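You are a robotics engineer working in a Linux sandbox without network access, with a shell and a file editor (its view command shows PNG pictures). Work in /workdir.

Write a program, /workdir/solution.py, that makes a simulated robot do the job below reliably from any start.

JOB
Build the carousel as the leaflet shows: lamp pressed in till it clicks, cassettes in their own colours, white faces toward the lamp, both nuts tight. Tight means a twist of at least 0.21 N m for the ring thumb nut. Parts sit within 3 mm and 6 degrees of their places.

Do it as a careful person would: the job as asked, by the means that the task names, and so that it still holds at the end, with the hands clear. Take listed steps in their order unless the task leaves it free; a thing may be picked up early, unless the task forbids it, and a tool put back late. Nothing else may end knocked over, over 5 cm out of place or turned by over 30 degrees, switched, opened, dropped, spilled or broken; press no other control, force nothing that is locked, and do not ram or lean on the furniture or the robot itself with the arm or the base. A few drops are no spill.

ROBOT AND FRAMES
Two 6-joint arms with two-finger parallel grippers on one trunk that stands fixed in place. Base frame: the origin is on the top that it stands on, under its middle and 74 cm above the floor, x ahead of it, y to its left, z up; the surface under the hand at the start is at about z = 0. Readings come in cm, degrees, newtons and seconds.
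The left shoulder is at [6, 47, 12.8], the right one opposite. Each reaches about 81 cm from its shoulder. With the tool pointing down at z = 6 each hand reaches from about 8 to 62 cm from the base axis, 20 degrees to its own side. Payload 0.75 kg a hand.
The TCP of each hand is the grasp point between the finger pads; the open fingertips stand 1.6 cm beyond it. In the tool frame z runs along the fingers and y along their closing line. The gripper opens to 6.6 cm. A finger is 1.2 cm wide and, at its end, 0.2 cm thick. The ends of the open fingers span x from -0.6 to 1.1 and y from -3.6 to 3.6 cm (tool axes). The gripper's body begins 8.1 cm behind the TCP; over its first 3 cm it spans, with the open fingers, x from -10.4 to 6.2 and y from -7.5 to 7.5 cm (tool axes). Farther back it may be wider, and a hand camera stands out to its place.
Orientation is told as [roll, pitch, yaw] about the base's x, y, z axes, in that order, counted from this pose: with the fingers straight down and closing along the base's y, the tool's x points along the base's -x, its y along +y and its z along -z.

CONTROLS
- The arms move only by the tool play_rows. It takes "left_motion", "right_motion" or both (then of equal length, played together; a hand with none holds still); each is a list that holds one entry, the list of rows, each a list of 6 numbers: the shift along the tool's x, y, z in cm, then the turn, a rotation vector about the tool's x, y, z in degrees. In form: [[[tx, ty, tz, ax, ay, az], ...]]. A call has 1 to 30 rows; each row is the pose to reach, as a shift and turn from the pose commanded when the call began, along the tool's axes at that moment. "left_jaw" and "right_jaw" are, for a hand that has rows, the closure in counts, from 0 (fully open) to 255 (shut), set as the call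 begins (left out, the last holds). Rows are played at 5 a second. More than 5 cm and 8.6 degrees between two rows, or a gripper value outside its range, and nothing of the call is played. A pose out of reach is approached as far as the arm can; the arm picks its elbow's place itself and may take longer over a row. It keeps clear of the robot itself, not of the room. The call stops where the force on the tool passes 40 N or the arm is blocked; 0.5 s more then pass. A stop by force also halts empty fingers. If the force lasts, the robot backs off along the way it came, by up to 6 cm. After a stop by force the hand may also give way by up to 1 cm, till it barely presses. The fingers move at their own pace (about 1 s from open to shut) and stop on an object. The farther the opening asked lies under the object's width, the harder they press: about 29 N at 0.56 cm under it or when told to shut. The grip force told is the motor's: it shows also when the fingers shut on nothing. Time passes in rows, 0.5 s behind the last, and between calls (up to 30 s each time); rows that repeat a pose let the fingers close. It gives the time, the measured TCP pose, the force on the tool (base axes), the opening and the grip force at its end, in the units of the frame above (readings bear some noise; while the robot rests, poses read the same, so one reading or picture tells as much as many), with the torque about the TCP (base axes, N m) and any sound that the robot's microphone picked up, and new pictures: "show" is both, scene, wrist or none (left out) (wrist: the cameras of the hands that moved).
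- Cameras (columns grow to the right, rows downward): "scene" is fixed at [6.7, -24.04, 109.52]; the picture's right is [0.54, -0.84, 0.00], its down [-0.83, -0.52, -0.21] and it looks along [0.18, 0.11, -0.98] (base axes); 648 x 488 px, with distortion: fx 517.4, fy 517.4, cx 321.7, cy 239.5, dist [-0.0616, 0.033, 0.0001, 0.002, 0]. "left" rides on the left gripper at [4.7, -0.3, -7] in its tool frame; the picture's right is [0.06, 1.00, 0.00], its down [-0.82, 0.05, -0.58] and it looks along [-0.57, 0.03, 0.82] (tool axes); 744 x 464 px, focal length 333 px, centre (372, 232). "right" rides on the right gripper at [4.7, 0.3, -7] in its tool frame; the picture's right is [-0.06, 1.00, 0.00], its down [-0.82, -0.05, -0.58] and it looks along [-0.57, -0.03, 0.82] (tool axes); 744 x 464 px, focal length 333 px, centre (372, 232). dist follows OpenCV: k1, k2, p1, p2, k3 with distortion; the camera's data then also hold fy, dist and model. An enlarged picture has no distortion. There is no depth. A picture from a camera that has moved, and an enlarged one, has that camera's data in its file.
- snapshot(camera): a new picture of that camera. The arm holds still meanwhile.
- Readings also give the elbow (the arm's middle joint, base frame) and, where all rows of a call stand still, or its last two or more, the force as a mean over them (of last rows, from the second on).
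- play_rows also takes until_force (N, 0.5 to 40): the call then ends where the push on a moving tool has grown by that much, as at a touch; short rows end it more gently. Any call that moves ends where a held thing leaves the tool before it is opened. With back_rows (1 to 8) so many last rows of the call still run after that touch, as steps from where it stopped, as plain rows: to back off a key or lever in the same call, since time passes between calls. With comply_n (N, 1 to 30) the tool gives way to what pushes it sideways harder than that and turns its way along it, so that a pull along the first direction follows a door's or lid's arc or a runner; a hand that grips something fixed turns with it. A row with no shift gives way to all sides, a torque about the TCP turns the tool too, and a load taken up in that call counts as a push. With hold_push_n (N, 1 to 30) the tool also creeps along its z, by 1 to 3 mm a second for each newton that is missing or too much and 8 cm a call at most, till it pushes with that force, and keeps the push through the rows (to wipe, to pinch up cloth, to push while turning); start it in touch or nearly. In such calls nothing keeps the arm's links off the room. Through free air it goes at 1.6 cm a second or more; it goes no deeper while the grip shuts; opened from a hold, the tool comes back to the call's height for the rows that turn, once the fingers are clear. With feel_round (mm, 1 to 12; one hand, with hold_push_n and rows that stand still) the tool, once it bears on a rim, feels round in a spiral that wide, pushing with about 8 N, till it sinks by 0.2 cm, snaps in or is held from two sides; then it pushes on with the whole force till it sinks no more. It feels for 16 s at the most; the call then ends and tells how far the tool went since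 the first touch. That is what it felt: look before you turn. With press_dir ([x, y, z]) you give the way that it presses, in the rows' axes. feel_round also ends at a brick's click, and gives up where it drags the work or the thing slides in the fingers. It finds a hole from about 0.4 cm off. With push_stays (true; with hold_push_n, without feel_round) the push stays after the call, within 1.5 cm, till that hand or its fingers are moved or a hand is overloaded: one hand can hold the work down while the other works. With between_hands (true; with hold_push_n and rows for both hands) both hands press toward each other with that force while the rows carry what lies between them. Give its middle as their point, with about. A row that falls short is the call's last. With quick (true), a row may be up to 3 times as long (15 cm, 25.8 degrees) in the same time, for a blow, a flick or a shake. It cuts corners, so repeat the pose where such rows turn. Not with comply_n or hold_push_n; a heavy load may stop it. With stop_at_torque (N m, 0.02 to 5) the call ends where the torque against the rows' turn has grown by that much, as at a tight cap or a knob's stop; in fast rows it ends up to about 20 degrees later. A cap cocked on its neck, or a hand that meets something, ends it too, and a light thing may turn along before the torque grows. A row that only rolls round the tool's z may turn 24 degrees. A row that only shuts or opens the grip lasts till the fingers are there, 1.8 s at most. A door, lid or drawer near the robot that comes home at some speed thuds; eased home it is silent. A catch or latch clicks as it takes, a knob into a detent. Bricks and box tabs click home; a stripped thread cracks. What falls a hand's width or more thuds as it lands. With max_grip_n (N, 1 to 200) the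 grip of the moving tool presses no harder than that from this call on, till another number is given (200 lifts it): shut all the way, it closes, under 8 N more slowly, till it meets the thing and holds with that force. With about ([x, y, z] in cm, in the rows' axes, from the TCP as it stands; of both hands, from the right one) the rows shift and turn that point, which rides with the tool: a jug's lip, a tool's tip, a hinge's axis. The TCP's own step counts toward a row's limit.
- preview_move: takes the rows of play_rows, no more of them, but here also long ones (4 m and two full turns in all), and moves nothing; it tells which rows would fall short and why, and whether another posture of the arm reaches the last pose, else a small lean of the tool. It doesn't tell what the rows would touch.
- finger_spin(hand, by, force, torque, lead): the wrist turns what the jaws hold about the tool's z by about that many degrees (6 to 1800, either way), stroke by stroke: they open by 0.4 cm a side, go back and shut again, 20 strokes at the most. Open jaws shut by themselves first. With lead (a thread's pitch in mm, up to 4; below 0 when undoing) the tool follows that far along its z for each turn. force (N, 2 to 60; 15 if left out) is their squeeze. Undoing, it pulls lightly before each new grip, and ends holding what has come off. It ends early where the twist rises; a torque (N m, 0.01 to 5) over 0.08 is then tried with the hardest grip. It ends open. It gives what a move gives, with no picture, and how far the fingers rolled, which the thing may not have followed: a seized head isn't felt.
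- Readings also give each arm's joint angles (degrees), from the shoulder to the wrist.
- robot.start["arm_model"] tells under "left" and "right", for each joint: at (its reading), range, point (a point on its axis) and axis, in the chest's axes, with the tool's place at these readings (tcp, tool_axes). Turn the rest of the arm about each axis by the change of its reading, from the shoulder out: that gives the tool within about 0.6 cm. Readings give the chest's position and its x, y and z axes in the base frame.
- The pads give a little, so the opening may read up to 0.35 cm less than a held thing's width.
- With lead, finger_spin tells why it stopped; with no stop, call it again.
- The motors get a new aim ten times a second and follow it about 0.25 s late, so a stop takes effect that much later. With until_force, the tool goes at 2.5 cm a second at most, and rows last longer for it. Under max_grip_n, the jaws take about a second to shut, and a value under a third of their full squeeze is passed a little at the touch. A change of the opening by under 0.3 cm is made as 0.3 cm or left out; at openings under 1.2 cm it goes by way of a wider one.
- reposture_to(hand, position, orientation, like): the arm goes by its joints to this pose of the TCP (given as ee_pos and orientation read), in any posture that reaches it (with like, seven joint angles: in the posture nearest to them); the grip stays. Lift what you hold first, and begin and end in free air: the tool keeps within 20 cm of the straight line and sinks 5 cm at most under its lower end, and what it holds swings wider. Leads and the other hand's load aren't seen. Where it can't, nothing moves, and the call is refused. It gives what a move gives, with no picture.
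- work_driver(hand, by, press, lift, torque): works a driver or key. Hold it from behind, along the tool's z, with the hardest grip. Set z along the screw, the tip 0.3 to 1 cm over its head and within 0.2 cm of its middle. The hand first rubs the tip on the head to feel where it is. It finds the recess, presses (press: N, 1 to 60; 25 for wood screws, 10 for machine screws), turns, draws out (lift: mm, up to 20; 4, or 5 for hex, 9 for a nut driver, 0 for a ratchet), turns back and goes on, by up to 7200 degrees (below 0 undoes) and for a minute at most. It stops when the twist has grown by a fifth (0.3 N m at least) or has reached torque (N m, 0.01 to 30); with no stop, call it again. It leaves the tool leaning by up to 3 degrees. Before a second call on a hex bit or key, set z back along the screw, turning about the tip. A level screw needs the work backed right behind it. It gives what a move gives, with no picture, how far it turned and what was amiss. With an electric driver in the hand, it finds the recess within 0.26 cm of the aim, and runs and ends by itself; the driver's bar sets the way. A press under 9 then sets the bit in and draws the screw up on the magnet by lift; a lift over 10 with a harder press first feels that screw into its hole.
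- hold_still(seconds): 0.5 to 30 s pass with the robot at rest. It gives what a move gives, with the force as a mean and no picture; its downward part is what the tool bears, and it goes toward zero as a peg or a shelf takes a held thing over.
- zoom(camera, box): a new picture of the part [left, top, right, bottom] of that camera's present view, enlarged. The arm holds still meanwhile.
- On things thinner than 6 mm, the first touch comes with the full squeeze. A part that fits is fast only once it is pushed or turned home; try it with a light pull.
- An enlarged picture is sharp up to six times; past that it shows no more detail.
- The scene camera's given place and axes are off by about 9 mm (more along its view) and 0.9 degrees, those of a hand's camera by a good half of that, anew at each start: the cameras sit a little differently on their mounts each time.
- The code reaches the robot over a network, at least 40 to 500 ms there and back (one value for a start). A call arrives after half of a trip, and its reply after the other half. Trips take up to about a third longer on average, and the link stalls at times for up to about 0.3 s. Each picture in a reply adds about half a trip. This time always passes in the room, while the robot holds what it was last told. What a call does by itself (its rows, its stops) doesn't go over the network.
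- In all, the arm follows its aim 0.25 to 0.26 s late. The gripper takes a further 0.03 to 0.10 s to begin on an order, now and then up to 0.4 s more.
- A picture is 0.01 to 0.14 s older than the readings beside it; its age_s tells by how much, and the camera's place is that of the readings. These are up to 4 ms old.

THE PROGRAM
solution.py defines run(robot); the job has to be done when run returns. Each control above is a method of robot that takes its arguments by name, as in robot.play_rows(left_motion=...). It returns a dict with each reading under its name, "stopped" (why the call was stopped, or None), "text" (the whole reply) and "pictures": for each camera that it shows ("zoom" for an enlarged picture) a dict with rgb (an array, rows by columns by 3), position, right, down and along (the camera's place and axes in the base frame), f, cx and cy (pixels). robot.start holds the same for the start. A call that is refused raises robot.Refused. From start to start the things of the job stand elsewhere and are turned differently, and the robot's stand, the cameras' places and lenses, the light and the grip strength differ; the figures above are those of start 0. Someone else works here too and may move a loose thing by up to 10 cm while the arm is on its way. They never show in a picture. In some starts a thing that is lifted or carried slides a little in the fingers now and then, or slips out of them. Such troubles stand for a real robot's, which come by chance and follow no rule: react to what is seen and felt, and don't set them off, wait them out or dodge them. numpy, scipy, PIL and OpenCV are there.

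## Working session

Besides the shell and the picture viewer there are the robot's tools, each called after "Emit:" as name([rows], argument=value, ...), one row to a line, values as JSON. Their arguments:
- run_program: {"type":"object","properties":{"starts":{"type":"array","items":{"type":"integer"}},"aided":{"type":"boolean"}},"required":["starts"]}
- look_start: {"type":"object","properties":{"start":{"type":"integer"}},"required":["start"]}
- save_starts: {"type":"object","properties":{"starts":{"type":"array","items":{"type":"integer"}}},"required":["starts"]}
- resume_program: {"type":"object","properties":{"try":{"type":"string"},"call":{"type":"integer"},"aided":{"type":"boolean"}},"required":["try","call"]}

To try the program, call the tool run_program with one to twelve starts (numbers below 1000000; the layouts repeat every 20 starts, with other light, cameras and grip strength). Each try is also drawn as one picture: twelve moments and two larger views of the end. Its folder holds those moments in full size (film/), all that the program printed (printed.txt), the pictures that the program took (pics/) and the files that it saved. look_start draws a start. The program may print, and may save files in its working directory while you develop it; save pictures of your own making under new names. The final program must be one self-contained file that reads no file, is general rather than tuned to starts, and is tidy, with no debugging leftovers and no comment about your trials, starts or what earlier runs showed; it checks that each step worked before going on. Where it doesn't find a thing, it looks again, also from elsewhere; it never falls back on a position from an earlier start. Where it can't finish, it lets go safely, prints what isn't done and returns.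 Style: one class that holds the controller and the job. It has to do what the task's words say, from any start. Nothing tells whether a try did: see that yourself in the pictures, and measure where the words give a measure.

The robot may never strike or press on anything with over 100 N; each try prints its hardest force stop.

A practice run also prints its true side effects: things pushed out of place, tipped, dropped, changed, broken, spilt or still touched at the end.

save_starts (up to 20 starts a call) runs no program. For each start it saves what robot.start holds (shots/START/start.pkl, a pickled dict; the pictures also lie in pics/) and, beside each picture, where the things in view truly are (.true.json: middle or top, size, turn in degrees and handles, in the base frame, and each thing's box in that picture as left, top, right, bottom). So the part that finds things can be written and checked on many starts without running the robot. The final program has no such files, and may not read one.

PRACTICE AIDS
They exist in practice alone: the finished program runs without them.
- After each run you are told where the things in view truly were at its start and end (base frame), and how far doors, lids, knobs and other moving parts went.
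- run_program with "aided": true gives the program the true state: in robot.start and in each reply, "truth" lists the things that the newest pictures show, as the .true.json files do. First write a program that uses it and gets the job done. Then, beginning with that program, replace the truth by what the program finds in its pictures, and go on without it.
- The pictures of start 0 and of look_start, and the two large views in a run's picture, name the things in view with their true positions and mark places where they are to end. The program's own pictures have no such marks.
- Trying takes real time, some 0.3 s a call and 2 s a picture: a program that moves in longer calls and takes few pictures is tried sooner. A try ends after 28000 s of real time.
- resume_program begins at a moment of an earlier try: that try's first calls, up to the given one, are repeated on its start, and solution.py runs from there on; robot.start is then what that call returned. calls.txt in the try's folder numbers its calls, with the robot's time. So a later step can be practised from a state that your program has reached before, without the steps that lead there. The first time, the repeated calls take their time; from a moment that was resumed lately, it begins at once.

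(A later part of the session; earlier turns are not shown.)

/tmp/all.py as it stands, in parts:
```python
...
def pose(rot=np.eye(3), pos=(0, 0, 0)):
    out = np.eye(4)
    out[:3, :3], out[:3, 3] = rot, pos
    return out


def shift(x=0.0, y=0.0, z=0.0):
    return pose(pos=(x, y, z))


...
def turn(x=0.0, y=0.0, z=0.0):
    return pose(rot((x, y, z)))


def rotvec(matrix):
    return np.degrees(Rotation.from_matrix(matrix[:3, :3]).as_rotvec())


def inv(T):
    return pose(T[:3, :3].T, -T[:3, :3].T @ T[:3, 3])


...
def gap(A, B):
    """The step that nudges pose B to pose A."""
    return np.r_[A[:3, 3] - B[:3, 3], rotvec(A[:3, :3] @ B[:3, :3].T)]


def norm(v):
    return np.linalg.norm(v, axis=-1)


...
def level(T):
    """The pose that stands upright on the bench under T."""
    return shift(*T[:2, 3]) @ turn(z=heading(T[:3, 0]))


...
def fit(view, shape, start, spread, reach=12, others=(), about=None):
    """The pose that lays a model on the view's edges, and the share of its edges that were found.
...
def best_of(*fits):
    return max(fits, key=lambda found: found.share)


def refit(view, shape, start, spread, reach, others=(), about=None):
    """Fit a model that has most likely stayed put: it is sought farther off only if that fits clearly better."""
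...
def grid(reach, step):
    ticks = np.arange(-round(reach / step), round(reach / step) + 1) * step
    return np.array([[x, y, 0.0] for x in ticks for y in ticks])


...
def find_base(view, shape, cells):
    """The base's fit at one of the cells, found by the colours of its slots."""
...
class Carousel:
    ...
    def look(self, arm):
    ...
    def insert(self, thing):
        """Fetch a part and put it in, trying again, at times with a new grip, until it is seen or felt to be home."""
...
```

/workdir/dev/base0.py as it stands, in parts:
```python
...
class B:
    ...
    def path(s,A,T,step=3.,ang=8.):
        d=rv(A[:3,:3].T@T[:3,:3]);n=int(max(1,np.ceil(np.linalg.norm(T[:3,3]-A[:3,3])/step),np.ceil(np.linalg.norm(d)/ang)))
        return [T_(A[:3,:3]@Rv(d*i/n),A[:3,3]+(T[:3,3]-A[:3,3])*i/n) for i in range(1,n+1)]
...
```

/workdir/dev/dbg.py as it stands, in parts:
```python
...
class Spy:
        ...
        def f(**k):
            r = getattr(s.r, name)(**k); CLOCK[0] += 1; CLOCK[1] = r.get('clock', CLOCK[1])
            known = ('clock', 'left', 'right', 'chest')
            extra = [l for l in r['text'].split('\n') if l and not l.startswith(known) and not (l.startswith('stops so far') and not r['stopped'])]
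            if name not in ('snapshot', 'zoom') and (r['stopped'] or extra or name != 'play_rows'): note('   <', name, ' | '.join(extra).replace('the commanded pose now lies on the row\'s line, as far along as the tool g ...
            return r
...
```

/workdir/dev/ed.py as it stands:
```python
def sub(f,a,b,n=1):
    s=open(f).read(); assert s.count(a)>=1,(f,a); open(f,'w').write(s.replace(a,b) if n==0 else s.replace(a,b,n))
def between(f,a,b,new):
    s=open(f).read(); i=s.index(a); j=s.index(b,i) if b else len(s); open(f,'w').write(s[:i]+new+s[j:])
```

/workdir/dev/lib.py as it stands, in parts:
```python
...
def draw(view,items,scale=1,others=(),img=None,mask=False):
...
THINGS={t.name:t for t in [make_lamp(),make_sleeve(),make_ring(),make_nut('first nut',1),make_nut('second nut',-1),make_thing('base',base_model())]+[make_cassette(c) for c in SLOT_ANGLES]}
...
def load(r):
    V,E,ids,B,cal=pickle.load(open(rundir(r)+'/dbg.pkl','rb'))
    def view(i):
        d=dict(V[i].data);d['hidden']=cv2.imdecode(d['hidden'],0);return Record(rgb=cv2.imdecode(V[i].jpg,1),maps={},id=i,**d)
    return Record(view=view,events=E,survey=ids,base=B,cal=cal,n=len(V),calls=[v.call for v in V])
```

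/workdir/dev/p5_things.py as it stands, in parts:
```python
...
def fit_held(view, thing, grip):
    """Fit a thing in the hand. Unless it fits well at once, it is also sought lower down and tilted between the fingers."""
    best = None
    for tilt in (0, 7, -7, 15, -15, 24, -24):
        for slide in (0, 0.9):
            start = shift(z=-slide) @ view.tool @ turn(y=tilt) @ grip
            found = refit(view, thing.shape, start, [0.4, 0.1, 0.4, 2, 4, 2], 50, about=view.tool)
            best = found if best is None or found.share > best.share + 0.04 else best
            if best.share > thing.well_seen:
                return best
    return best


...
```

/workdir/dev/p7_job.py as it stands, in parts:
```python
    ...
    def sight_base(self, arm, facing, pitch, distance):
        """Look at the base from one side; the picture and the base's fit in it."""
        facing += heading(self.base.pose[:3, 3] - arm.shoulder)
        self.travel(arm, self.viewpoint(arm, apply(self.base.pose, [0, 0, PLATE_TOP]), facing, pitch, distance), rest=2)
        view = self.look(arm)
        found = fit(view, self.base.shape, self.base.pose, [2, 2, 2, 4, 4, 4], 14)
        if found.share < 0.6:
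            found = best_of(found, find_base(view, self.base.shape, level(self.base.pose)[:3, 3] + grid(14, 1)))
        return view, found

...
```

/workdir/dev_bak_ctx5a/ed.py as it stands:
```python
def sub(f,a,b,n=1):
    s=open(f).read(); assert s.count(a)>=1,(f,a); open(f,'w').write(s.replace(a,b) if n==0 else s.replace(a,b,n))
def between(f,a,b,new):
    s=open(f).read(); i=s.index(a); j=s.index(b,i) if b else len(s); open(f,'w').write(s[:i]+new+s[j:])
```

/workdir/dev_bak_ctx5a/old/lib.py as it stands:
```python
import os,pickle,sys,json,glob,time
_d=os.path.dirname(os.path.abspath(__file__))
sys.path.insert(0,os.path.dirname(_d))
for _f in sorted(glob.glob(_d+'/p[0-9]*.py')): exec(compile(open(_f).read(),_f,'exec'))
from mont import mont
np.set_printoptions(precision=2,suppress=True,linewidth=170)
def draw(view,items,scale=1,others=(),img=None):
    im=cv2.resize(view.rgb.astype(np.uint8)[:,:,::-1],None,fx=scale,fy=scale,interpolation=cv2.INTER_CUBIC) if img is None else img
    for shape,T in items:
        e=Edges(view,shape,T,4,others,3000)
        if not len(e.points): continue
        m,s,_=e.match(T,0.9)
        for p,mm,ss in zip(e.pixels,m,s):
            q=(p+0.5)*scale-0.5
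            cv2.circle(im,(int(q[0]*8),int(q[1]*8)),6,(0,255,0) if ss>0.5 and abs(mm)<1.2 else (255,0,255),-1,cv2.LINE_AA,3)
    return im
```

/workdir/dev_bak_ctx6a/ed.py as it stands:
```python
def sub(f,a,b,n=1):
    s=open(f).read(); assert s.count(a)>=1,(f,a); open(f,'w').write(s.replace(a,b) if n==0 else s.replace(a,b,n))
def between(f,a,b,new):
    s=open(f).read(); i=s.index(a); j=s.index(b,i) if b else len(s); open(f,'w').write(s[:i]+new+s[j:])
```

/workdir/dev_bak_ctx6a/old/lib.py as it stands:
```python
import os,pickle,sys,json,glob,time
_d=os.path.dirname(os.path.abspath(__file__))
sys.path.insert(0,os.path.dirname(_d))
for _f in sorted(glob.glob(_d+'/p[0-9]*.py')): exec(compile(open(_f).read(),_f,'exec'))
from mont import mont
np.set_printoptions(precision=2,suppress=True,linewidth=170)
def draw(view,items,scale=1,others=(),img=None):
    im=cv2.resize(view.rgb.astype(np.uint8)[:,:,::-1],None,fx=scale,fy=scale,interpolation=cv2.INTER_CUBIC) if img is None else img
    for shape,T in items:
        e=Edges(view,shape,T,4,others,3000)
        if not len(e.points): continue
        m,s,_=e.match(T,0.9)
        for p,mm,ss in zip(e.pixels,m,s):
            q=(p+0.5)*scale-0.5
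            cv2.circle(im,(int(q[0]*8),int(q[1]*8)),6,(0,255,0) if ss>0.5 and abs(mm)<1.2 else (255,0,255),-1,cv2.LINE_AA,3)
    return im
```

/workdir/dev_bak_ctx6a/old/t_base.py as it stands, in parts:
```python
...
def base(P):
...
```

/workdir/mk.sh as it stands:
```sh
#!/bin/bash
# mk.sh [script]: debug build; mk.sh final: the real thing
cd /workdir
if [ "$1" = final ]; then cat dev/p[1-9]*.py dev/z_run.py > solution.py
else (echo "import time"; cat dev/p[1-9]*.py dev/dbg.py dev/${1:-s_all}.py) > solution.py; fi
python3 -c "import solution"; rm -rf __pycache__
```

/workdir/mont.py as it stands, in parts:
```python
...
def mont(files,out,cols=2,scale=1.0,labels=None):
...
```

View /workdir/v/a.jpg

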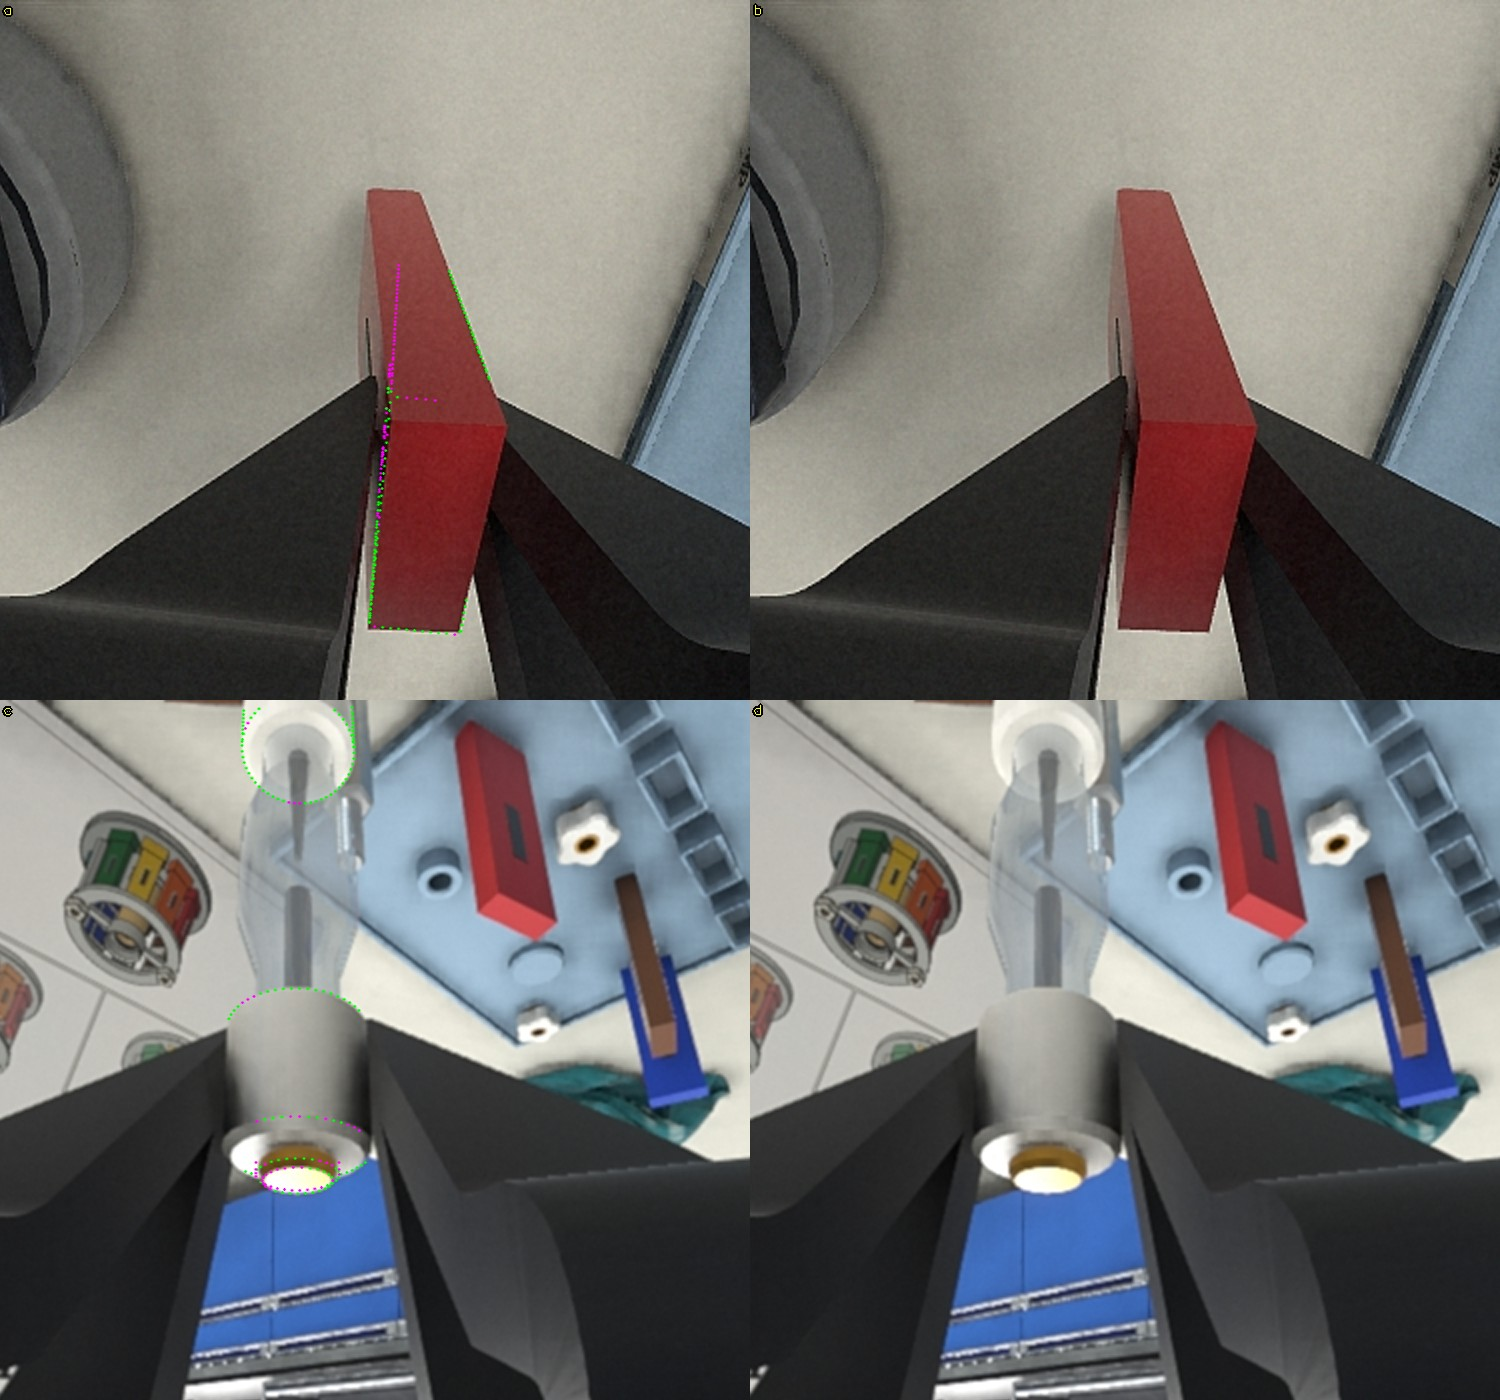

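```bash
cd /workdir && python3 - <<'E'
import sys;sys.path.insert(0,'dev')
from lib import *
R=load('40_38');ims=[];ids=[]
for e in R.events:
    if e[2]=='sight_base':
        v=R.view(e[0]);print(e[0],v.arm,round(e[5],2),e[4][:3,3],rotvec(e[4]))
        if len(ims)<6: ims.append(draw(v,[(THINGS['base'].shape,v.pose@inv(e[6])@e[4])]));ids.append(str(e[0]))
mont(ims,'v/a.jpg',2,1,ids)
E
grep -h calibrate runs/0{37,38,40}*/log.txt | awk '{print $4}' | sort -n | awk '{a[NR]=$1} END {print NR, a[int(NR*.5)], a[int(NR*.9)], a[int(NR*.97)], a[NR]}'
```

```text
5 right 0.61 [ 25.54 -26.9   -0.03] [ 1.14  4.57 -3.76]
6 right 0.71 [ 28.8  -28.09  -0.12] [ 0.43 -2.73 -4.6 ]
7 right 0.72 [ 27.   -27.79  -0.16] [-2.23 -0.18  5.33]
8 right 0.76 [ 27.24 -27.98  -0.22] [ 0.59 -3.19 -0.26]
9 right 0.73 [ 27.07 -27.86  -0.02] [ 0.98 -0.43 -2.65]
11 right 0.7 [ 27.23 -28.19   0.02] [-0.18 -0.12 -2.31]
12 right 0.72 [ 27.12 -28.5    0.01] [ 0.12 -0.79 -4.36]
13 right 0.73 [ 26.94 -27.86   0.02] [-0.69  0.04  0.7 ]
14 right 0.76 [ 26.92 -28.03  -0.06] [ 0.42 -0.95 -1.05]
15 right 0.73 [ 26.89 -28.02  -0.01] [ 0.41  0.05 -1.87]
19 left 0.82 [ 27.46 -27.42  -0.51] [ 1.44 -3.72 -3.54]
20 left 0.82 [ 26.62 -27.91   0.11] [-0.08  0.15 -1.07]
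21 left 0.81 [ 26.71 -27.92  -0.04] [-0.11  0.02 -1.04]
149 1.12 2.05 5.67 13.37
```

View /workdir/v/a.jpg

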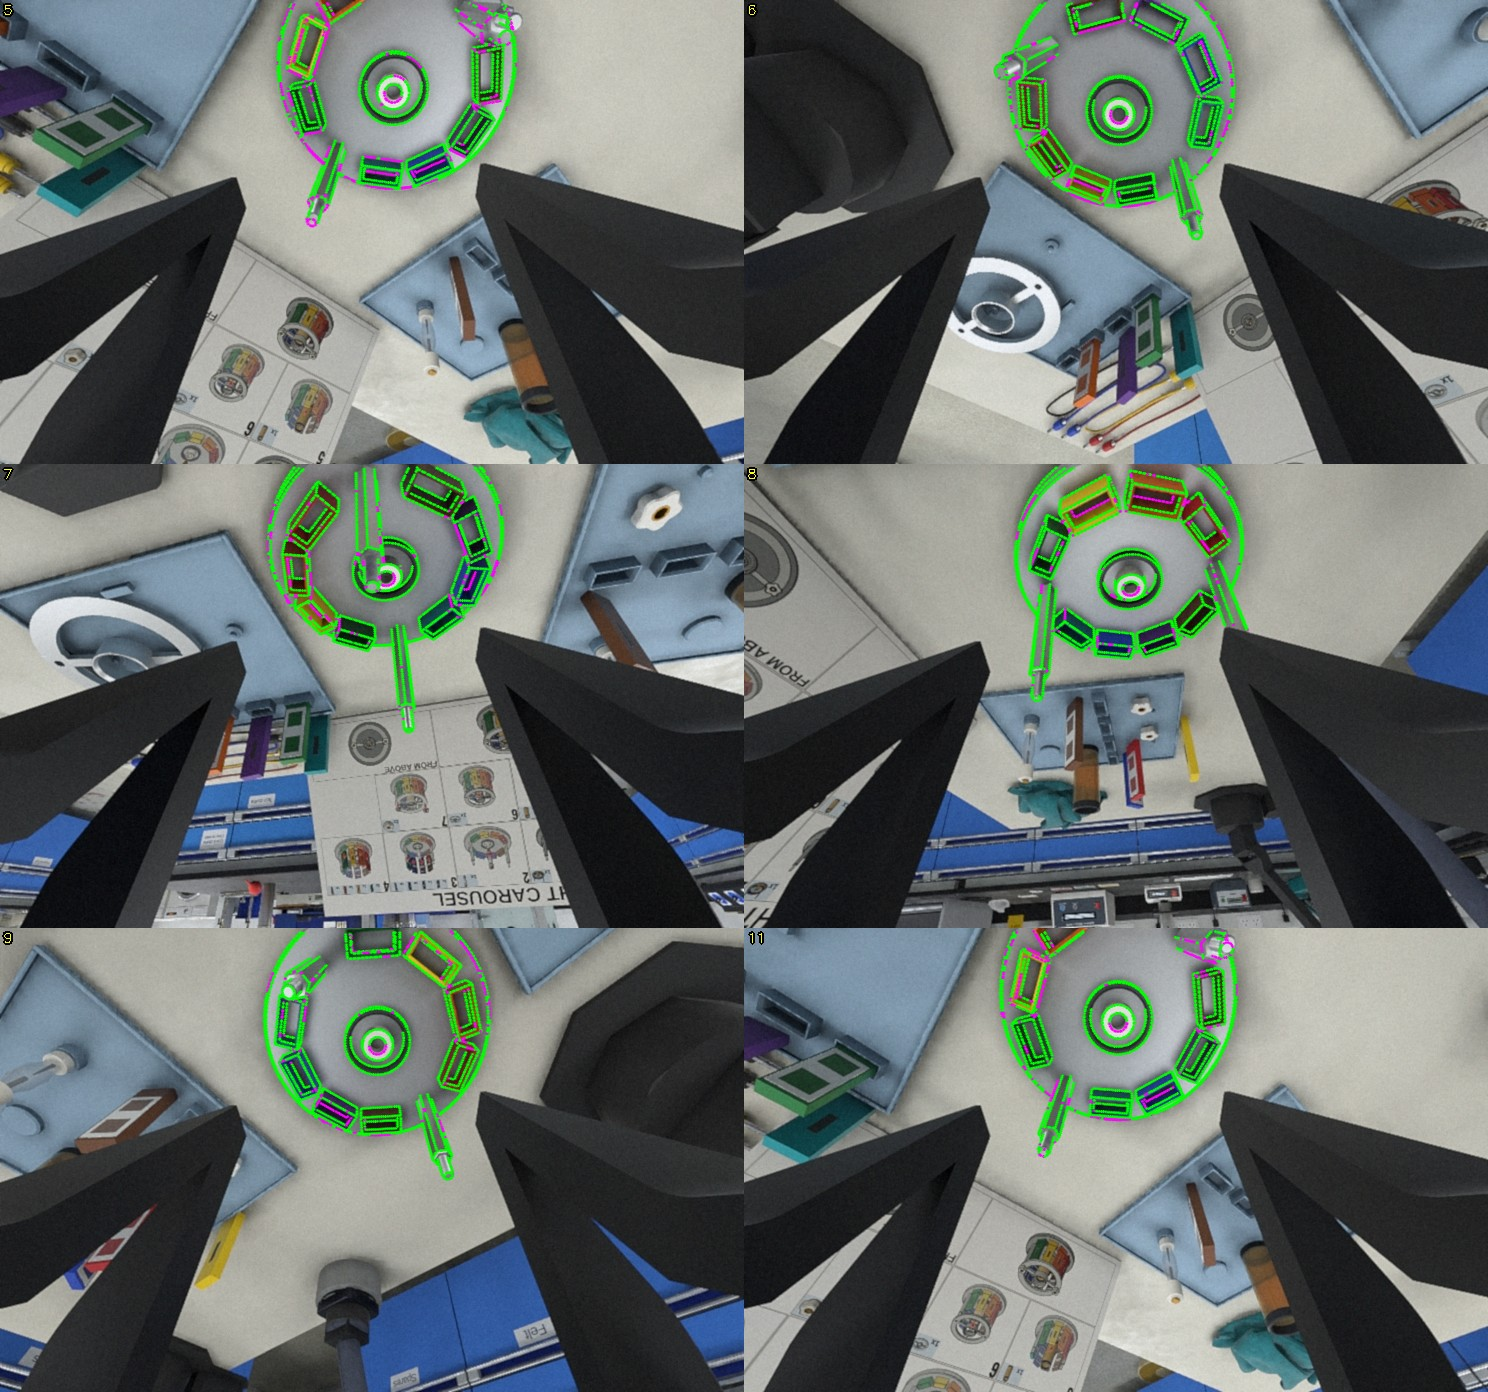

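```bash
cd /workdir && cat > dev/t16.py <<'E'
from lib import *
B=THINGS['base'].shape
for r in sys.argv[1:]:
    R=load(r);out=[]
    last={}
    for e in R.events:
        if e[2]=='sight_base': last[e[0]]=e
    for i,e in last.items():
        v=R.view(i);T=v.pose@inv(e[6])@e[4];f0=Record(pose=T,share=e[5])
        f1=fit(v,B,T,[2,2,2,4,4,4],14)
        f2=best_of(f0,*(fit(v,B,T@shift(z=3)@turn(x,y)@shift(z=-3),[2,2,2,4,4,4],7) for x,y in((3,0),(-3,0),(0,3),(0,-3))))
        if max(f1.share,f2.share)>e[5]+0.015: print(r,i,'%.2f again %.2f tilts %.2f'%(e[5],f1.share,f2.share),gap(f1.pose,T)[3:],gap(f2.pose,T)[3:])
E
cd dev; time python3 t16.py 40_38 40_33 40_34 40_35 40_36 40_37 38_28 38_29 38_30 38_31 38_32 37_0 37_11 37_19
```

```text
40_38 5 0.61 again 0.71 tilts 0.75 [ 0.41 -2.67 -0.52] [ 0.59 -3.2  -0.62]
40_38 11 0.70 again 0.76 tilts 0.76 [ 0.33 -0.97  0.03] [ 0.34 -0.99  0.03]
40_36 5 0.74 again 0.78 tilts 0.78 [ 0.94 -0.25  0.08] [ 0.98 -0.25  0.07]
38_30 5 0.72 again 0.74 tilts 0.74 [-0.02  0.02 -0.  ] [-0.04 -0.   -0.02]
38_31 5 0.17 again 0.75 tilts 0.28 [-0.84 -3.9  -6.28] [12.07 -1.66  2.5 ]
37_0 9 0.75 again 0.77 tilts 0.77 [0.04 0.01 0.  ] [-0.01  0.    0.01]
37_11 13 0.77 again 0.79 tilts 0.78 [ 0.02  0.   -0.01] [ 0.    0.   -0.01]
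37_19 5 0.25 again 0.78 tilts 0.78 [-0.83 -1.24  4.54] [-0.82 -1.22  4.52]
real	0m58.451s
user	0m57.915s
sys	0m1.366s
```

```bash
cd /workdir && python3 - <<'E'
import sys;sys.path.insert(0,'dev')
from ed import *
sub('dev/p7_job.py','''        view = self.look(arm)
        found = fit(view, self.base.shape, self.base.pose, [2, 2, 2, 4, 4, 4], 14)
        if found.share < 0.6:
            found = best_of(found, find_base(view, self.base.shape, level(self.base.pose)[:3, 3] + grid(14, 1)))
        return view, found''','''        view, spread = self.look(arm), [2, 2, 2, 4, 4, 4]
        found = fit(view, self.base.shape, self.base.pose, spread, 14)
        if found.share < 0.6:
            found = best_of(found, find_base(view, self.base.shape, level(self.base.pose)[:3, 3] + grid(14, 1)))
        for _ in range(2):
            found = best_of(found, fit(view, self.base.shape, found.pose, spread, 14))
        return view, found''')
E
cat > dev/t17.py <<'E'
from lib import *
for r in sys.argv[1:]:
    R=load(r);first={}
    for e in R.events:
        if e[2] in('see_load','fit_held') and e[0] not in first: first[e[0]]=e
    for i,e in first.items():
        th=THINGS[e[1]]
        if e[5]>th.well_seen: continue
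        v=R.view(i);grip=inv(v.tool)@v.pose@inv(e[6])@e[3];L=[]
        for tilt in (0, 7, -7, 15, -15, 24, -24):
            for slide in (0, 0.9):
                L.append(refit(v, th.shape, shift(z=-slide) @ v.tool @ turn(y=tilt) @ grip, [0.4, 0.1, 0.4, 2, 4, 2], 50, about=v.tool))
        b=best_of(*L)
        d=lambda f:np.r_[(inv(v.tool)@f.pose@inv(grip))[:3,3],rotvec(inv(v.tool)@f.pose@inv(grip))].round(1)
        if b.share>L[0].share+0.02 and norm(gap(b.pose,L[0].pose)[:3])>0.12: print(r,i,e[1][:8],'%.2f'%L[0].share,d(L[0]),'| %.2f'%b.share,d(b),flush=True)
E
cd dev; (timeout 570 python3 t17.py 40_38 40_33 40_34 40_35 40_36 40_37 38_28 38_29 28_13 > /tmp/a1 &) ; timeout 570 python3 t17.py 38_30 38_31 38_32 37_0 37_11 37_19 37_22 37_26 37_27 28_15 29_19 38_33; sleep 5; cat /tmp/a1
```

```text
38_32 78 red cass 0.68 [-0.  -0.  -0.   0.   0.1 -0.1] | 0.79 [-0.  -0.   0.   0.7 -0.9  0.4]
28_15 52 yellow c 0.73 [-0.1  0.   0.1  0.2 -0.2 -0.7] | 0.75 [-0.1 -0.   0.1  0.9 -1.2 -0. ]
38_33 22 lamp 0.56 [-0.  -0.   1.2  1.  -3.9 -0.1] | 0.77 [ 0.1 -0.   1.   0.3  0.2 -0. ]
38_33 24 lamp 0.56 [-0.2 -0.   0.2  0.2  1.4  0. ] | 0.77 [-0.1 -0.  -0.2 -0.9  8.   0.1]
38_33 26 lamp 0.52 [-0.1  0.   0.  -0.2  0.6  0. ] | 0.78 [ 0.   0.  -0.4 -1.   8.3  0.1]
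38_33 28 lamp 0.56 [-0.1 -0.   0.  -0.1  4.   0. ] | 0.75 [-0.  -0.  -0.5 -0.8 11.2  0.1]
38_33 30 lamp 0.52 [-0.2 -0.   0.   0.   3.8  0.1] | 0.78 [ 0.   0.  -0.5 -0.6 11.   0.1]
40_38 78 red cass 0.56 [-0.1  0.   0.   0.   0.1 -0.1] | 0.62 [-0.3  0.1  0.3 -5.2 -9.9 -0.1]
40_34 51 teal cas 0.75 [-0.   0.  -0.   0.9 -0.4 -0.3] | 0.81 [ 0.1  0.1 -0.1  1.4 -0.2  1.2]
38_29 42 blue cas 0.69 [-0.1  0.  -0.   0.3  0.1 -0.2] | 0.82 [ 0.  -0.  -0.1 -0.2 -1.4 -1. ]
```

```bash
cd /workdir && python3 - <<'E'
import sys;sys.path.insert(0,'dev')
from ed import *
sub('dev/p5_things.py','''best is None or found.share > best.share + 0.04 else best
            if best.share > thing.well_seen''','''best is None or found.share > best.share + 0.1 else best
            if best.share > thing.well_seen''')
E
./mk.sh
```

```text
(no output)
```

Emit:
run_program(starts=[39,40,41,42,43,44])

```text
start 39: the program ran to its end; ended at 1279 s after 748 calls; force stops 0; side effects: none; picture: runs/041_start39/film.png
truly, at the start (base frame, cm): carousel base middle [29.3, -21.0, 7.2], turned 101.0 degrees; red strip cassette middle [38.1, -2.2, 5.5], turned -168.0 degrees; orange strip cassette middle [50.2, -63.0, 1.5], turned 36.0 degrees; yellow strip cassette middle [29.8, 15.8, 5.5], turned -11.0 degrees; green strip cassette middle [44.8, -39.0, 5.5], turned -90.0 degrees; teal strip cassette middle [48.0, -46.5, 5.5], turned -103.0 degrees; blue strip cassette middle [36.2, 2.3, 5.5], turned 121.0 degrees; purple strip cassette middle [44.8, -45.0, 5.5], turned -90.0 degrees; brown strip cassette middle [23.4, 16.0, 5.5], turned 175.0 degrees; filter sleeve middle [40.1, 14.1, 6.1], turned 57.0 degrees; carousel top ring middle [28.7, -51.1, 2.2], turned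 -14.0 degrees; arc lamp middle [43.5, 0.0, 5.7], turned -90.0 degrees; ring thumb nut middle [23.2, 10.0, 1.4], turned -169.0 degrees; ring thumb nut middle [26.8, 4.3, 1.4], turned -33.0 degrees; lamp tray middle [35.0, 6.0, 1.1], turned -90.0 degrees; light carousel leaflet middle [61.2, -18.8, 13.3], turned -91.0 degrees
truly, at the end (base frame, cm): carousel base middle [29.3, -20.9, 7.2], turned 101.0 degrees; red strip cassette middle [34.9, -26.1, 7.0], turned -133.0 degrees; orange strip cassette middle [36.8, -21.9, 7.0], turned -97.0 degrees; yellow strip cassette middle [35.9, -17.3, 7.0], turned -61.0 degrees; green strip cassette middle [32.6, -14.0, 7.0], turned -25.0 degrees; teal strip cassette middle [23.7, -15.7, 7.0], turned 47.0 degrees; blue strip cassette middle [21.8, -20.0, 7.0], turned 82.0 degrees; purple strip cassette middle [22.7, -24.6, 7.0], turned 119.0 degrees; brown strip cassette middle [26.1, -27.8, 7.0], turned 155.0 degrees; filter sleeve middle [29.3, -20.9, 7.6], turned -7.0 degrees; carousel top ring middle [29.3, -20.9, 13.4], turned -79.0 degrees; arc lamp middle [29.3, -20.9, 7.2], turned -94.0 degrees; ring thumb nut middle [30.7, -28.4, 13.8], turned 49.0 degrees; ring thumb nut middle [27.9, -13.5, 13.8], turned -62.0 degrees; ring tray middle [35.0, -48.0, 1.1], turned -90.0 degrees; teal test t-shirt middle [50.0, 35.6, 2.8], its own corners (two of the hem, then the upper outer ends) [[56.3, 33.8, 0.2], [53.4, 42.5, 0.2], [50.4, 45.2, 0.1], [54.4, 27.4, 0.1]], the middle of its top edge [40.0, 37.7, 0.2], 20% lying open
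The carousel is built.

start 40: the program ran to its end; ended at 1297 s after 782 calls; force stops 0; side effects: none; picture: runs/041_start40/film.png
truly, at the start (base frame, cm): carousel base middle [28.3, -21.0, 7.2], turned 76.0 degrees; red strip cassette middle [30.0, 11.0, 5.5], turned 65.0 degrees; orange strip cassette middle [44.8, -51.0, 5.5], turned -90.0 degrees; yellow strip cassette middle [37.0, 10.0, 5.5], turned -54.0 degrees; green strip cassette middle [44.8, -39.0, 5.5], turned -90.0 degrees; teal strip cassette middle [48.3, -42.0, 5.5], turned 88.0 degrees; blue strip cassette middle [24.8, 16.3, 5.5], turned 7.0 degrees; purple strip cassette middle [44.8, -45.0, 5.5], turned -90.0 degrees; brown strip cassette middle [30.3, 15.8, 5.5], turned 98.0 degrees; filter sleeve middle [37.6, 0.5, 6.1], turned 157.0 degrees; carousel top ring middle [30.5, -54.4, 2.4], turned 143.0 degrees; arc lamp middle [43.5, 0.0, 5.7], turned -90.0 degrees; ring thumb nut middle [45.3, 13.8, 1.4], turned 65.0 degrees; ring thumb nut middle [22.2, 9.2, 1.4], turned 16.0 degrees; lamp tray middle [35.0, 6.0, 1.1], turned -90.0 degrees; teal test t-shirt middle [50.0, 35.6, 2.8], its own corners (two of the hem, then the upper outer ends) [[56.3, 33.8, 0.2], [53.4, 42.5, 0.2], [50.4, 45.2, 0.1], [54.4, 27.4, 0.1]], the middle of its top edge [40.0, 37.7, 0.2], 20% lying open
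truly, at the end (base frame, cm): carousel base middle [28.3, -21.0, 7.2], turned 76.0 degrees; red strip cassette middle [31.1, -28.0, 7.0], turned -158.0 degrees; orange strip cassette middle [34.8, -25.0, 7.0], turned -121.0 degrees; yellow strip cassette middle [35.8, -20.5, 7.0], turned -86.0 degrees; green strip cassette middle [34.1, -16.1, 7.0], turned -50.0 degrees; teal strip cassette middle [25.4, -14.0, 7.0], turned 22.0 degrees; blue strip cassette middle [21.8, -17.0, 7.0], turned 58.0 degrees; purple strip cassette middle [20.7, -21.6, 7.0], turned 94.0 degrees; brown strip cassette middle [22.5, -26.0, 7.0], turned 130.0 degrees; filter sleeve middle [28.3, -21.0, 7.6], turned 98.0 degrees; carousel top ring middle [28.2, -21.1, 13.4], turned 77.0 degrees; arc lamp middle [28.3, -21.0, 7.2], turned -58.0 degrees; ring thumb nut middle [26.5, -28.4, 13.8], turned 26.0 degrees; ring thumb nut middle [30.1, -13.6, 13.8], turned -90.0 degrees; ring tray middle [35.0, -48.0, 1.1], turned -90.0 degrees; teal test t-shirt middle [50.0, 35.6, 2.8], its own corners (two of the hem, then the upper outer ends) [[56.3, 33.8, 0.2], [53.4, 42.5, 0.2], [50.4, 45.2, 0.1], [54.4, 27.4, 0.1]], the middle of its top edge [40.0, 37.7, 0.2], 20% lying open
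The carousel is built.

start 41: the program ran to its end; ended at 1019 s after 708 calls; force stops 0; side effects: none; picture: runs/041_start41/film.png
truly, at the start (base frame, cm): carousel base middle [34.0, -20.7, 7.2], turned -97.0 degrees; red strip cassette middle [25.4, 6.0, 5.5], turned 31.0 degrees; orange strip cassette middle [48.0, -51.2, 5.5], turned -72.0 degrees; yellow strip cassette middle [45.2, 14.6, 5.5], turned 79.0 degrees; green strip cassette middle [47.5, -55.6, 5.6], turned -32.0 degrees; teal strip cassette middle [48.4, -42.3, 5.5], turned -88.0 degrees; blue strip cassette middle [33.8, 19.5, 5.0], turned 176.0 degrees; purple strip cassette middle [44.8, -45.0, 5.5], turned -90.0 degrees; brown strip cassette middle [36.5, -5.5, 5.5], turned -171.0 degrees; filter sleeve middle [37.7, 10.9, 6.1], turned -139.0 degrees; carousel top ring middle [33.2, -53.5, 2.5], turned -173.0 degrees; arc lamp middle [43.3, -0.4, 5.7], turned -91.0 degrees; ring thumb nut middle [25.6, 15.3, 1.4], turned 0.0 degrees; ring thumb nut middle [25.7, -2.8, 1.4], turned -118.0 degrees; lamp tray middle [34.9, 5.7, 1.1], turned -91.0 degrees; black dosing tube middle [53.2, -63.1, 0.3]
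truly, at the end (base frame, cm): carousel base middle [34.0, -20.7, 7.2], turned -97.0 degrees; red strip cassette middle [30.3, -14.1, 7.0], turned 29.0 degrees; orange strip cassette middle [27.1, -17.5, 7.0], turned 65.0 degrees; yellow strip cassette middle [26.6, -22.1, 7.0], turned 100.0 degrees; green strip cassette middle [28.9, -26.2, 7.0], turned 137.0 degrees; teal strip cassette middle [37.7, -27.4, 7.0], turned -151.0 degrees; blue strip cassette middle [40.9, -23.9, 7.0], turned -115.0 degrees; purple strip cassette middle [41.5, -19.2, 7.0], turned -79.0 degrees; brown strip cassette middle [39.3, -15.2, 7.0], turned -43.0 degrees; filter sleeve middle [34.0, -20.7, 7.6], turned 156.0 degrees; carousel top ring middle [34.0, -20.7, 13.4], turned -97.0 degrees; arc lamp middle [34.0, -20.7, 7.2], turned -86.0 degrees; ring thumb nut middle [35.0, -13.2, 13.8], turned -68.0 degrees; ring thumb nut middle [33.1, -28.2, 13.8], turned -168.0 degrees; ring tray middle [35.0, -48.0, 1.1], turned -90.0 degrees; teal test t-shirt middle [50.0, 35.6, 2.8], its own corners (two of the hem, then the upper outer ends) [[56.3, 33.8, 0.2], [53.4, 42.5, 0.2], [50.4, 45.2, 0.1], [54.4, 27.4, 0.1]], the middle of its top edge [40.0, 37.7, 0.2], 20% lying open
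The carousel is built.

start 42: the program ran to its end; ended at 927 s after 641 calls; force stops 0; side effects: none; picture: runs/041_start42/film.png
truly, at the start (base frame, cm): carousel base middle [26.1, -25.5, 7.2], turned -10.0 degrees; red strip cassette middle [22.3, 5.8, 5.5], turned 73.0 degrees; orange strip cassette middle [44.8, -56.0, 5.5], turned -90.0 degrees; yellow strip cassette middle [36.9, 7.2, 5.5], turned -165.0 degrees; green strip cassette middle [44.8, -44.0, 5.5], turned -90.0 degrees; teal strip cassette middle [44.8, -62.0, 5.5], turned -90.0 degrees; blue strip cassette middle [35.6, -7.6, 5.5], turned -105.0 degrees; purple strip cassette middle [47.3, -49.6, 5.5], turned -81.0 degrees; brown strip cassette middle [29.1, 3.1, 5.5], turned 42.0 degrees; filter sleeve middle [22.5, -0.6, 6.1], turned -8.0 degrees; carousel top ring middle [29.8, -55.6, 2.4], turned 12.0 degrees; arc lamp middle [42.8, -4.6, 5.7], turned -90.0 degrees; ring thumb nut middle [27.2, 8.8, 1.4], turned -15.0 degrees; ring thumb nut middle [27.6, -8.1, 1.4], turned 174.0 degrees; lamp tray middle [34.3, 1.3, 1.1], turned -90.0 degrees; teal test t-shirt middle [50.0, 30.6, 2.8], its own corners (two of the hem, then the upper outer ends) [[56.3, 28.8, 0.2], [53.4, 37.5, 0.2], [50.4, 40.2, 0.1], [54.4, 22.4, 0.1]], the middle of its top edge [40.0, 32.7, 0.2], 20% lying open
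truly, at the end (base frame, cm): carousel base middle [26.1, -25.6, 7.2], turned -11.0 degrees; red strip cassette middle [19.2, -28.9, 7.0], turned 116.0 degrees; orange strip cassette middle [22.5, -32.3, 7.0], turned 152.0 degrees; yellow strip cassette middle [27.2, -33.2, 7.0], turned -173.0 degrees; green strip cassette middle [31.3, -31.1, 7.0], turned -137.0 degrees; teal strip cassette middle [32.9, -22.3, 7.0], turned -65.0 degrees; blue strip cassette middle [29.7, -18.9, 7.0], turned -29.0 degrees; purple strip cassette middle [25.1, -18.1, 7.0], turned 7.0 degrees; brown strip cassette middle [20.9, -20.0, 7.0], turned 43.0 degrees; filter sleeve middle [26.1, -25.6, 7.6], turned -19.0 degrees; carousel top ring middle [26.1, -25.7, 13.4], turned 169.0 degrees; arc lamp middle [26.1, -25.6, 7.2], turned -85.0 degrees; ring thumb nut middle [18.6, -24.2, 13.8], turned -68.0 degrees; ring thumb nut middle [33.6, -27.0, 13.8], turned 147.0 degrees; ring tray middle [35.0, -53.0, 1.1], turned -90.0 degrees; teal test t-shirt middle [50.0, 30.6, 2.8], its own corners (two of the hem, then the upper outer ends) [[56.3, 28.8, 0.2], [53.4, 37.5, 0.2], [50.4, 40.2, 0.1], [54.4, 22.4, 0.1]], the middle of its top edge [40.0, 32.7, 0.2], 20% lying open
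The carousel is built.

start 43: the program ran to its end; ended at 1028 s after 683 calls; force stops 0; side effects: none; picture: runs/041_start43/film.png
truly, at the start (base frame, cm): carousel base middle [31.1, -19.2, 7.2], turned -88.0 degrees; red strip cassette middle [37.7, -3.8, 5.5], turned -115.0 degrees; orange strip cassette middle [27.4, -40.4, 5.5], turned -10.0 degrees; yellow strip cassette middle [23.3, 8.9, 5.5], turned 66.0 degrees; green strip cassette middle [47.9, -42.2, 5.5], turned 93.0 degrees; teal strip cassette middle [44.8, -57.0, 5.5], turned -90.0 degrees; blue strip cassette middle [37.1, 8.5, 5.5], turned 87.0 degrees; purple strip cassette middle [47.5, -55.0, 5.5], turned 79.0 degrees; brown strip cassette middle [27.7, 0.5, 5.5], turned -76.0 degrees; filter sleeve middle [42.2, 11.8, 6.1], turned -93.0 degrees; carousel top ring middle [29.9, -53.5, 2.4], turned -14.0 degrees; arc lamp middle [41.6, 0.8, 5.7], turned -93.0 degrees; ring thumb nut middle [23.7, 17.5, 1.4], turned -2.0 degrees; ring thumb nut middle [28.2, 14.7, 1.4], turned 9.0 degrees; lamp tray middle [33.5, 7.3, 1.1], turned -93.0 degrees; teal test t-shirt middle [50.0, 35.6, 2.8], its own corners (two of the hem, then the upper outer ends) [[56.3, 33.8, 0.2], [53.4, 42.5, 0.2], [50.4, 45.2, 0.1], [54.4, 27.4, 0.1]], the middle of its top edge [40.0, 37.7, 0.2], 20% lying open
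truly, at the end (base frame, cm): carousel base middle [31.1, -19.2, 7.2], turned -88.0 degrees; red strip cassette middle [26.4, -13.2, 7.0], turned 38.0 degrees; orange strip cassette middle [23.8, -17.1, 7.0], turned 74.0 degrees; yellow strip cassette middle [23.9, -21.9, 7.0], turned 110.0 degrees; green strip cassette middle [26.8, -25.5, 7.0], turned 146.0 degrees; teal strip cassette middle [35.7, -25.2, 7.0], turned -142.0 degrees; blue strip cassette middle [38.3, -21.3, 7.0], turned -105.0 degrees; purple strip cassette middle [38.2, -16.5, 7.0], turned -70.0 degrees; brown strip cassette middle [35.3, -12.8, 7.0], turned -34.0 degrees; filter sleeve middle [31.1, -19.1, 7.6], turned -158.0 degrees; carousel top ring middle [31.1, -19.2, 13.4], turned -88.0 degrees; arc lamp middle [31.1, -19.2, 7.2], turned -91.0 degrees; ring thumb nut middle [31.4, -26.8, 13.8], turned -56.0 degrees; ring thumb nut middle [30.8, -11.6, 13.8], turned -91.0 degrees; ring tray middle [35.0, -48.0, 1.1], turned -90.0 degrees; teal test t-shirt middle [50.0, 35.6, 2.8], its own corners (two of the hem, then the upper outer ends) [[56.3, 33.8, 0.2], [53.4, 42.5, 0.2], [50.4, 45.2, 0.1], [54.4, 27.4, 0.1]], the middle of its top edge [40.0, 37.7, 0.2], 20% lying open
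The carousel is built.

start 44: the program ran to its end; ended at 1057 s after 708 calls; force stops 0; side effects: none; picture: runs/041_start44/film.png
truly, at the start (base frame, cm): carousel base middle [36.6, -20.7, 7.2], turned -172.0 degrees; red strip cassette middle [37.5, 10.7, 5.5], turned 117.0 degrees; orange strip cassette middle [44.8, -51.0, 5.5], turned -90.0 degrees; yellow strip cassette middle [24.2, 17.4, 5.5], turned -168.0 degrees; green strip cassette middle [47.9, -44.3, 5.5], turned 95.0 degrees; teal strip cassette middle [44.8, -57.0, 5.5], turned -90.0 degrees; blue strip cassette middle [28.7, 17.2, 5.5], turned 81.0 degrees; purple strip cassette middle [44.8, -45.0, 5.5], turned -90.0 degrees; brown strip cassette middle [25.1, 4.3, 5.5], turned 39.0 degrees; filter sleeve middle [44.2, 11.7, 6.1], turned -90.0 degrees; carousel top ring middle [30.5, -48.0, 2.5], turned -90.0 degrees; arc lamp middle [44.2, 0.7, 5.7], turned -90.0 degrees; ring thumb nut middle [30.7, 8.9, 1.4], turned 171.0 degrees; ring thumb nut middle [26.0, -1.7, 1.4], turned 134.0 degrees; lamp tray middle [35.7, 6.7, 1.1], turned -90.0 degrees; teal test t-shirt middle [50.0, 35.6, 2.8], its own corners (two of the hem, then the upper outer ends) [[56.3, 33.8, 0.2], [53.4, 42.5, 0.2], [50.4, 45.2, 0.1], [54.4, 27.4, 0.1]], the middle of its top edge [40.0, 37.7, 0.2], 20% lying open
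truly, at the end (base frame, cm): carousel base middle [36.6, -20.6, 7.2], turned -172.0 degrees; red strip cassette middle [42.1, -15.4, 7.0], turned -46.0 degrees; orange strip cassette middle [37.8, -13.1, 7.0], turned -10.0 degrees; yellow strip cassette middle [33.2, -13.8, 7.0], turned 27.0 degrees; green strip cassette middle [29.8, -17.1, 7.0], turned 62.0 degrees; teal strip cassette middle [31.2, -26.0, 7.0], turned 134.0 degrees; purple strip cassette middle [39.9, -27.4, 7.0], turned -154.0 degrees; brown strip cassette middle [43.3, -24.2, 7.0], turned -118.0 degrees; filter sleeve middle [36.5, -20.6, 7.6], turned -166.0 degrees; carousel top ring middle [36.5, -20.6, 13.4], turned 8.0 degrees; arc lamp middle [36.6, -20.6, 7.2], turned -98.0 degrees; ring thumb nut middle [44.1, -19.5, 13.8], turned 46.0 degrees; ring thumb nut middle [29.1, -21.7, 13.8], turned 110.0 degrees; ring tray middle [35.0, -48.0, 1.1], turned -90.0 degrees; teal test t-shirt middle [50.0, 35.6, 2.8], its own corners (two of the hem, then the upper outer ends) [[56.3, 33.8, 0.2], [53.4, 42.5, 0.2], [50.4, 45.2, 0.1], [54.4, 27.4, 0.1]], the middle of its top edge [40.0, 37.7, 0.2], 20% lying open; black coupling middle [51.5, -47.3, 0.9], turned 148.0 degrees
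The carousel is built.
```

```bash
cd /workdir; python3 an.py 41 10
```

```text
== 041_start39  748 1278.7 real 899.18 MB 330 1
   49 locate teal False [ 48.19 -45.85 0.3 ] 76.57 0.15
== 041_start40  782 1296.9 real 928.83 MB 329 10
   246 fit see_load v52 teal 0.84 [0.0 0.0 -0.5 0.0 -0.4 0.4]
   407 fit inspect v80 red 0.77 [2.2 0.3 -0.1 -18.7 -3.5 178.6]
   411 fit inspect v82 red 0.80 [-3.4 0.7 0.2 27.5 -1.5 -176.8]
   526 fit see_base v100 base 0.43 [-0.0 0.0 0.0 -0.0 0.1 -0.0]
   650 fit take v118 second nut 0.07 [-0.0 0.0 -0.1 -0.0 -0.0 1.4]
   650 take left second nut False
   653 fit inspect v119 second nut 0.00 [0.1 -0.2 0.1 -0.0 0.0 0.8]
   653 fit inspect v119 second nut 0.00 [0.1 -0.4 -0.1 -0.6 -0.2 -1.8]
   653 inspect second nut False
   670 search second nut None
== 041_start41  708 1019.2 real 822.99 MB 331 8
   48 locate second nut False [25.65 15.23 0.3 ] -1.08 0.05
   568 fit take v108 second nut 0.09 [0.3 0.1 0.1 -0.0 -0.0 -9.3]
   568 take left second nut False
   571 fit inspect v109 second nut 0.00 [0.5 -0.2 -0.0 -0.0 -0.0 -9.0]
   571 fit inspect v109 second nut 0.00 [-0.1 -0.2 -0.5 -3.9 5.5 -6.8]
   571 inspect second nut False
   589 search second nut None
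   606 fit see_load v119 second nut 0.61 [-0.0 -0.1 -0.2 -0.0 -0.4 -7.3]
== 041_start42  641 927.4 real 769.79 MB 324 0
== 041_start43  683 1027.8 real 809.19 MB 331 2
   49 locate first nut False [23.65 17.88 0.65] 68.81 0.07
   49 locate second nut False [28.03 15.14 0.45] 10.61 0.12
== 041_start44  708 1056.7 real 830.84 MB 329 4
   48 locate first nut False [26.74 -1.42 0.38] 61.71 0.12
   48 locate second nut False [31.25 8.87 0.51] 25.23 0.21
   500 fit see_base v94 base 0.43 [-0.0 0.0 0.0 -0.1 0.1 -0.0]
   516 fit see_load v97 first nut 0.56 [0.1 0.1 -0.5 -1.0 -0.0 -0.1]
```

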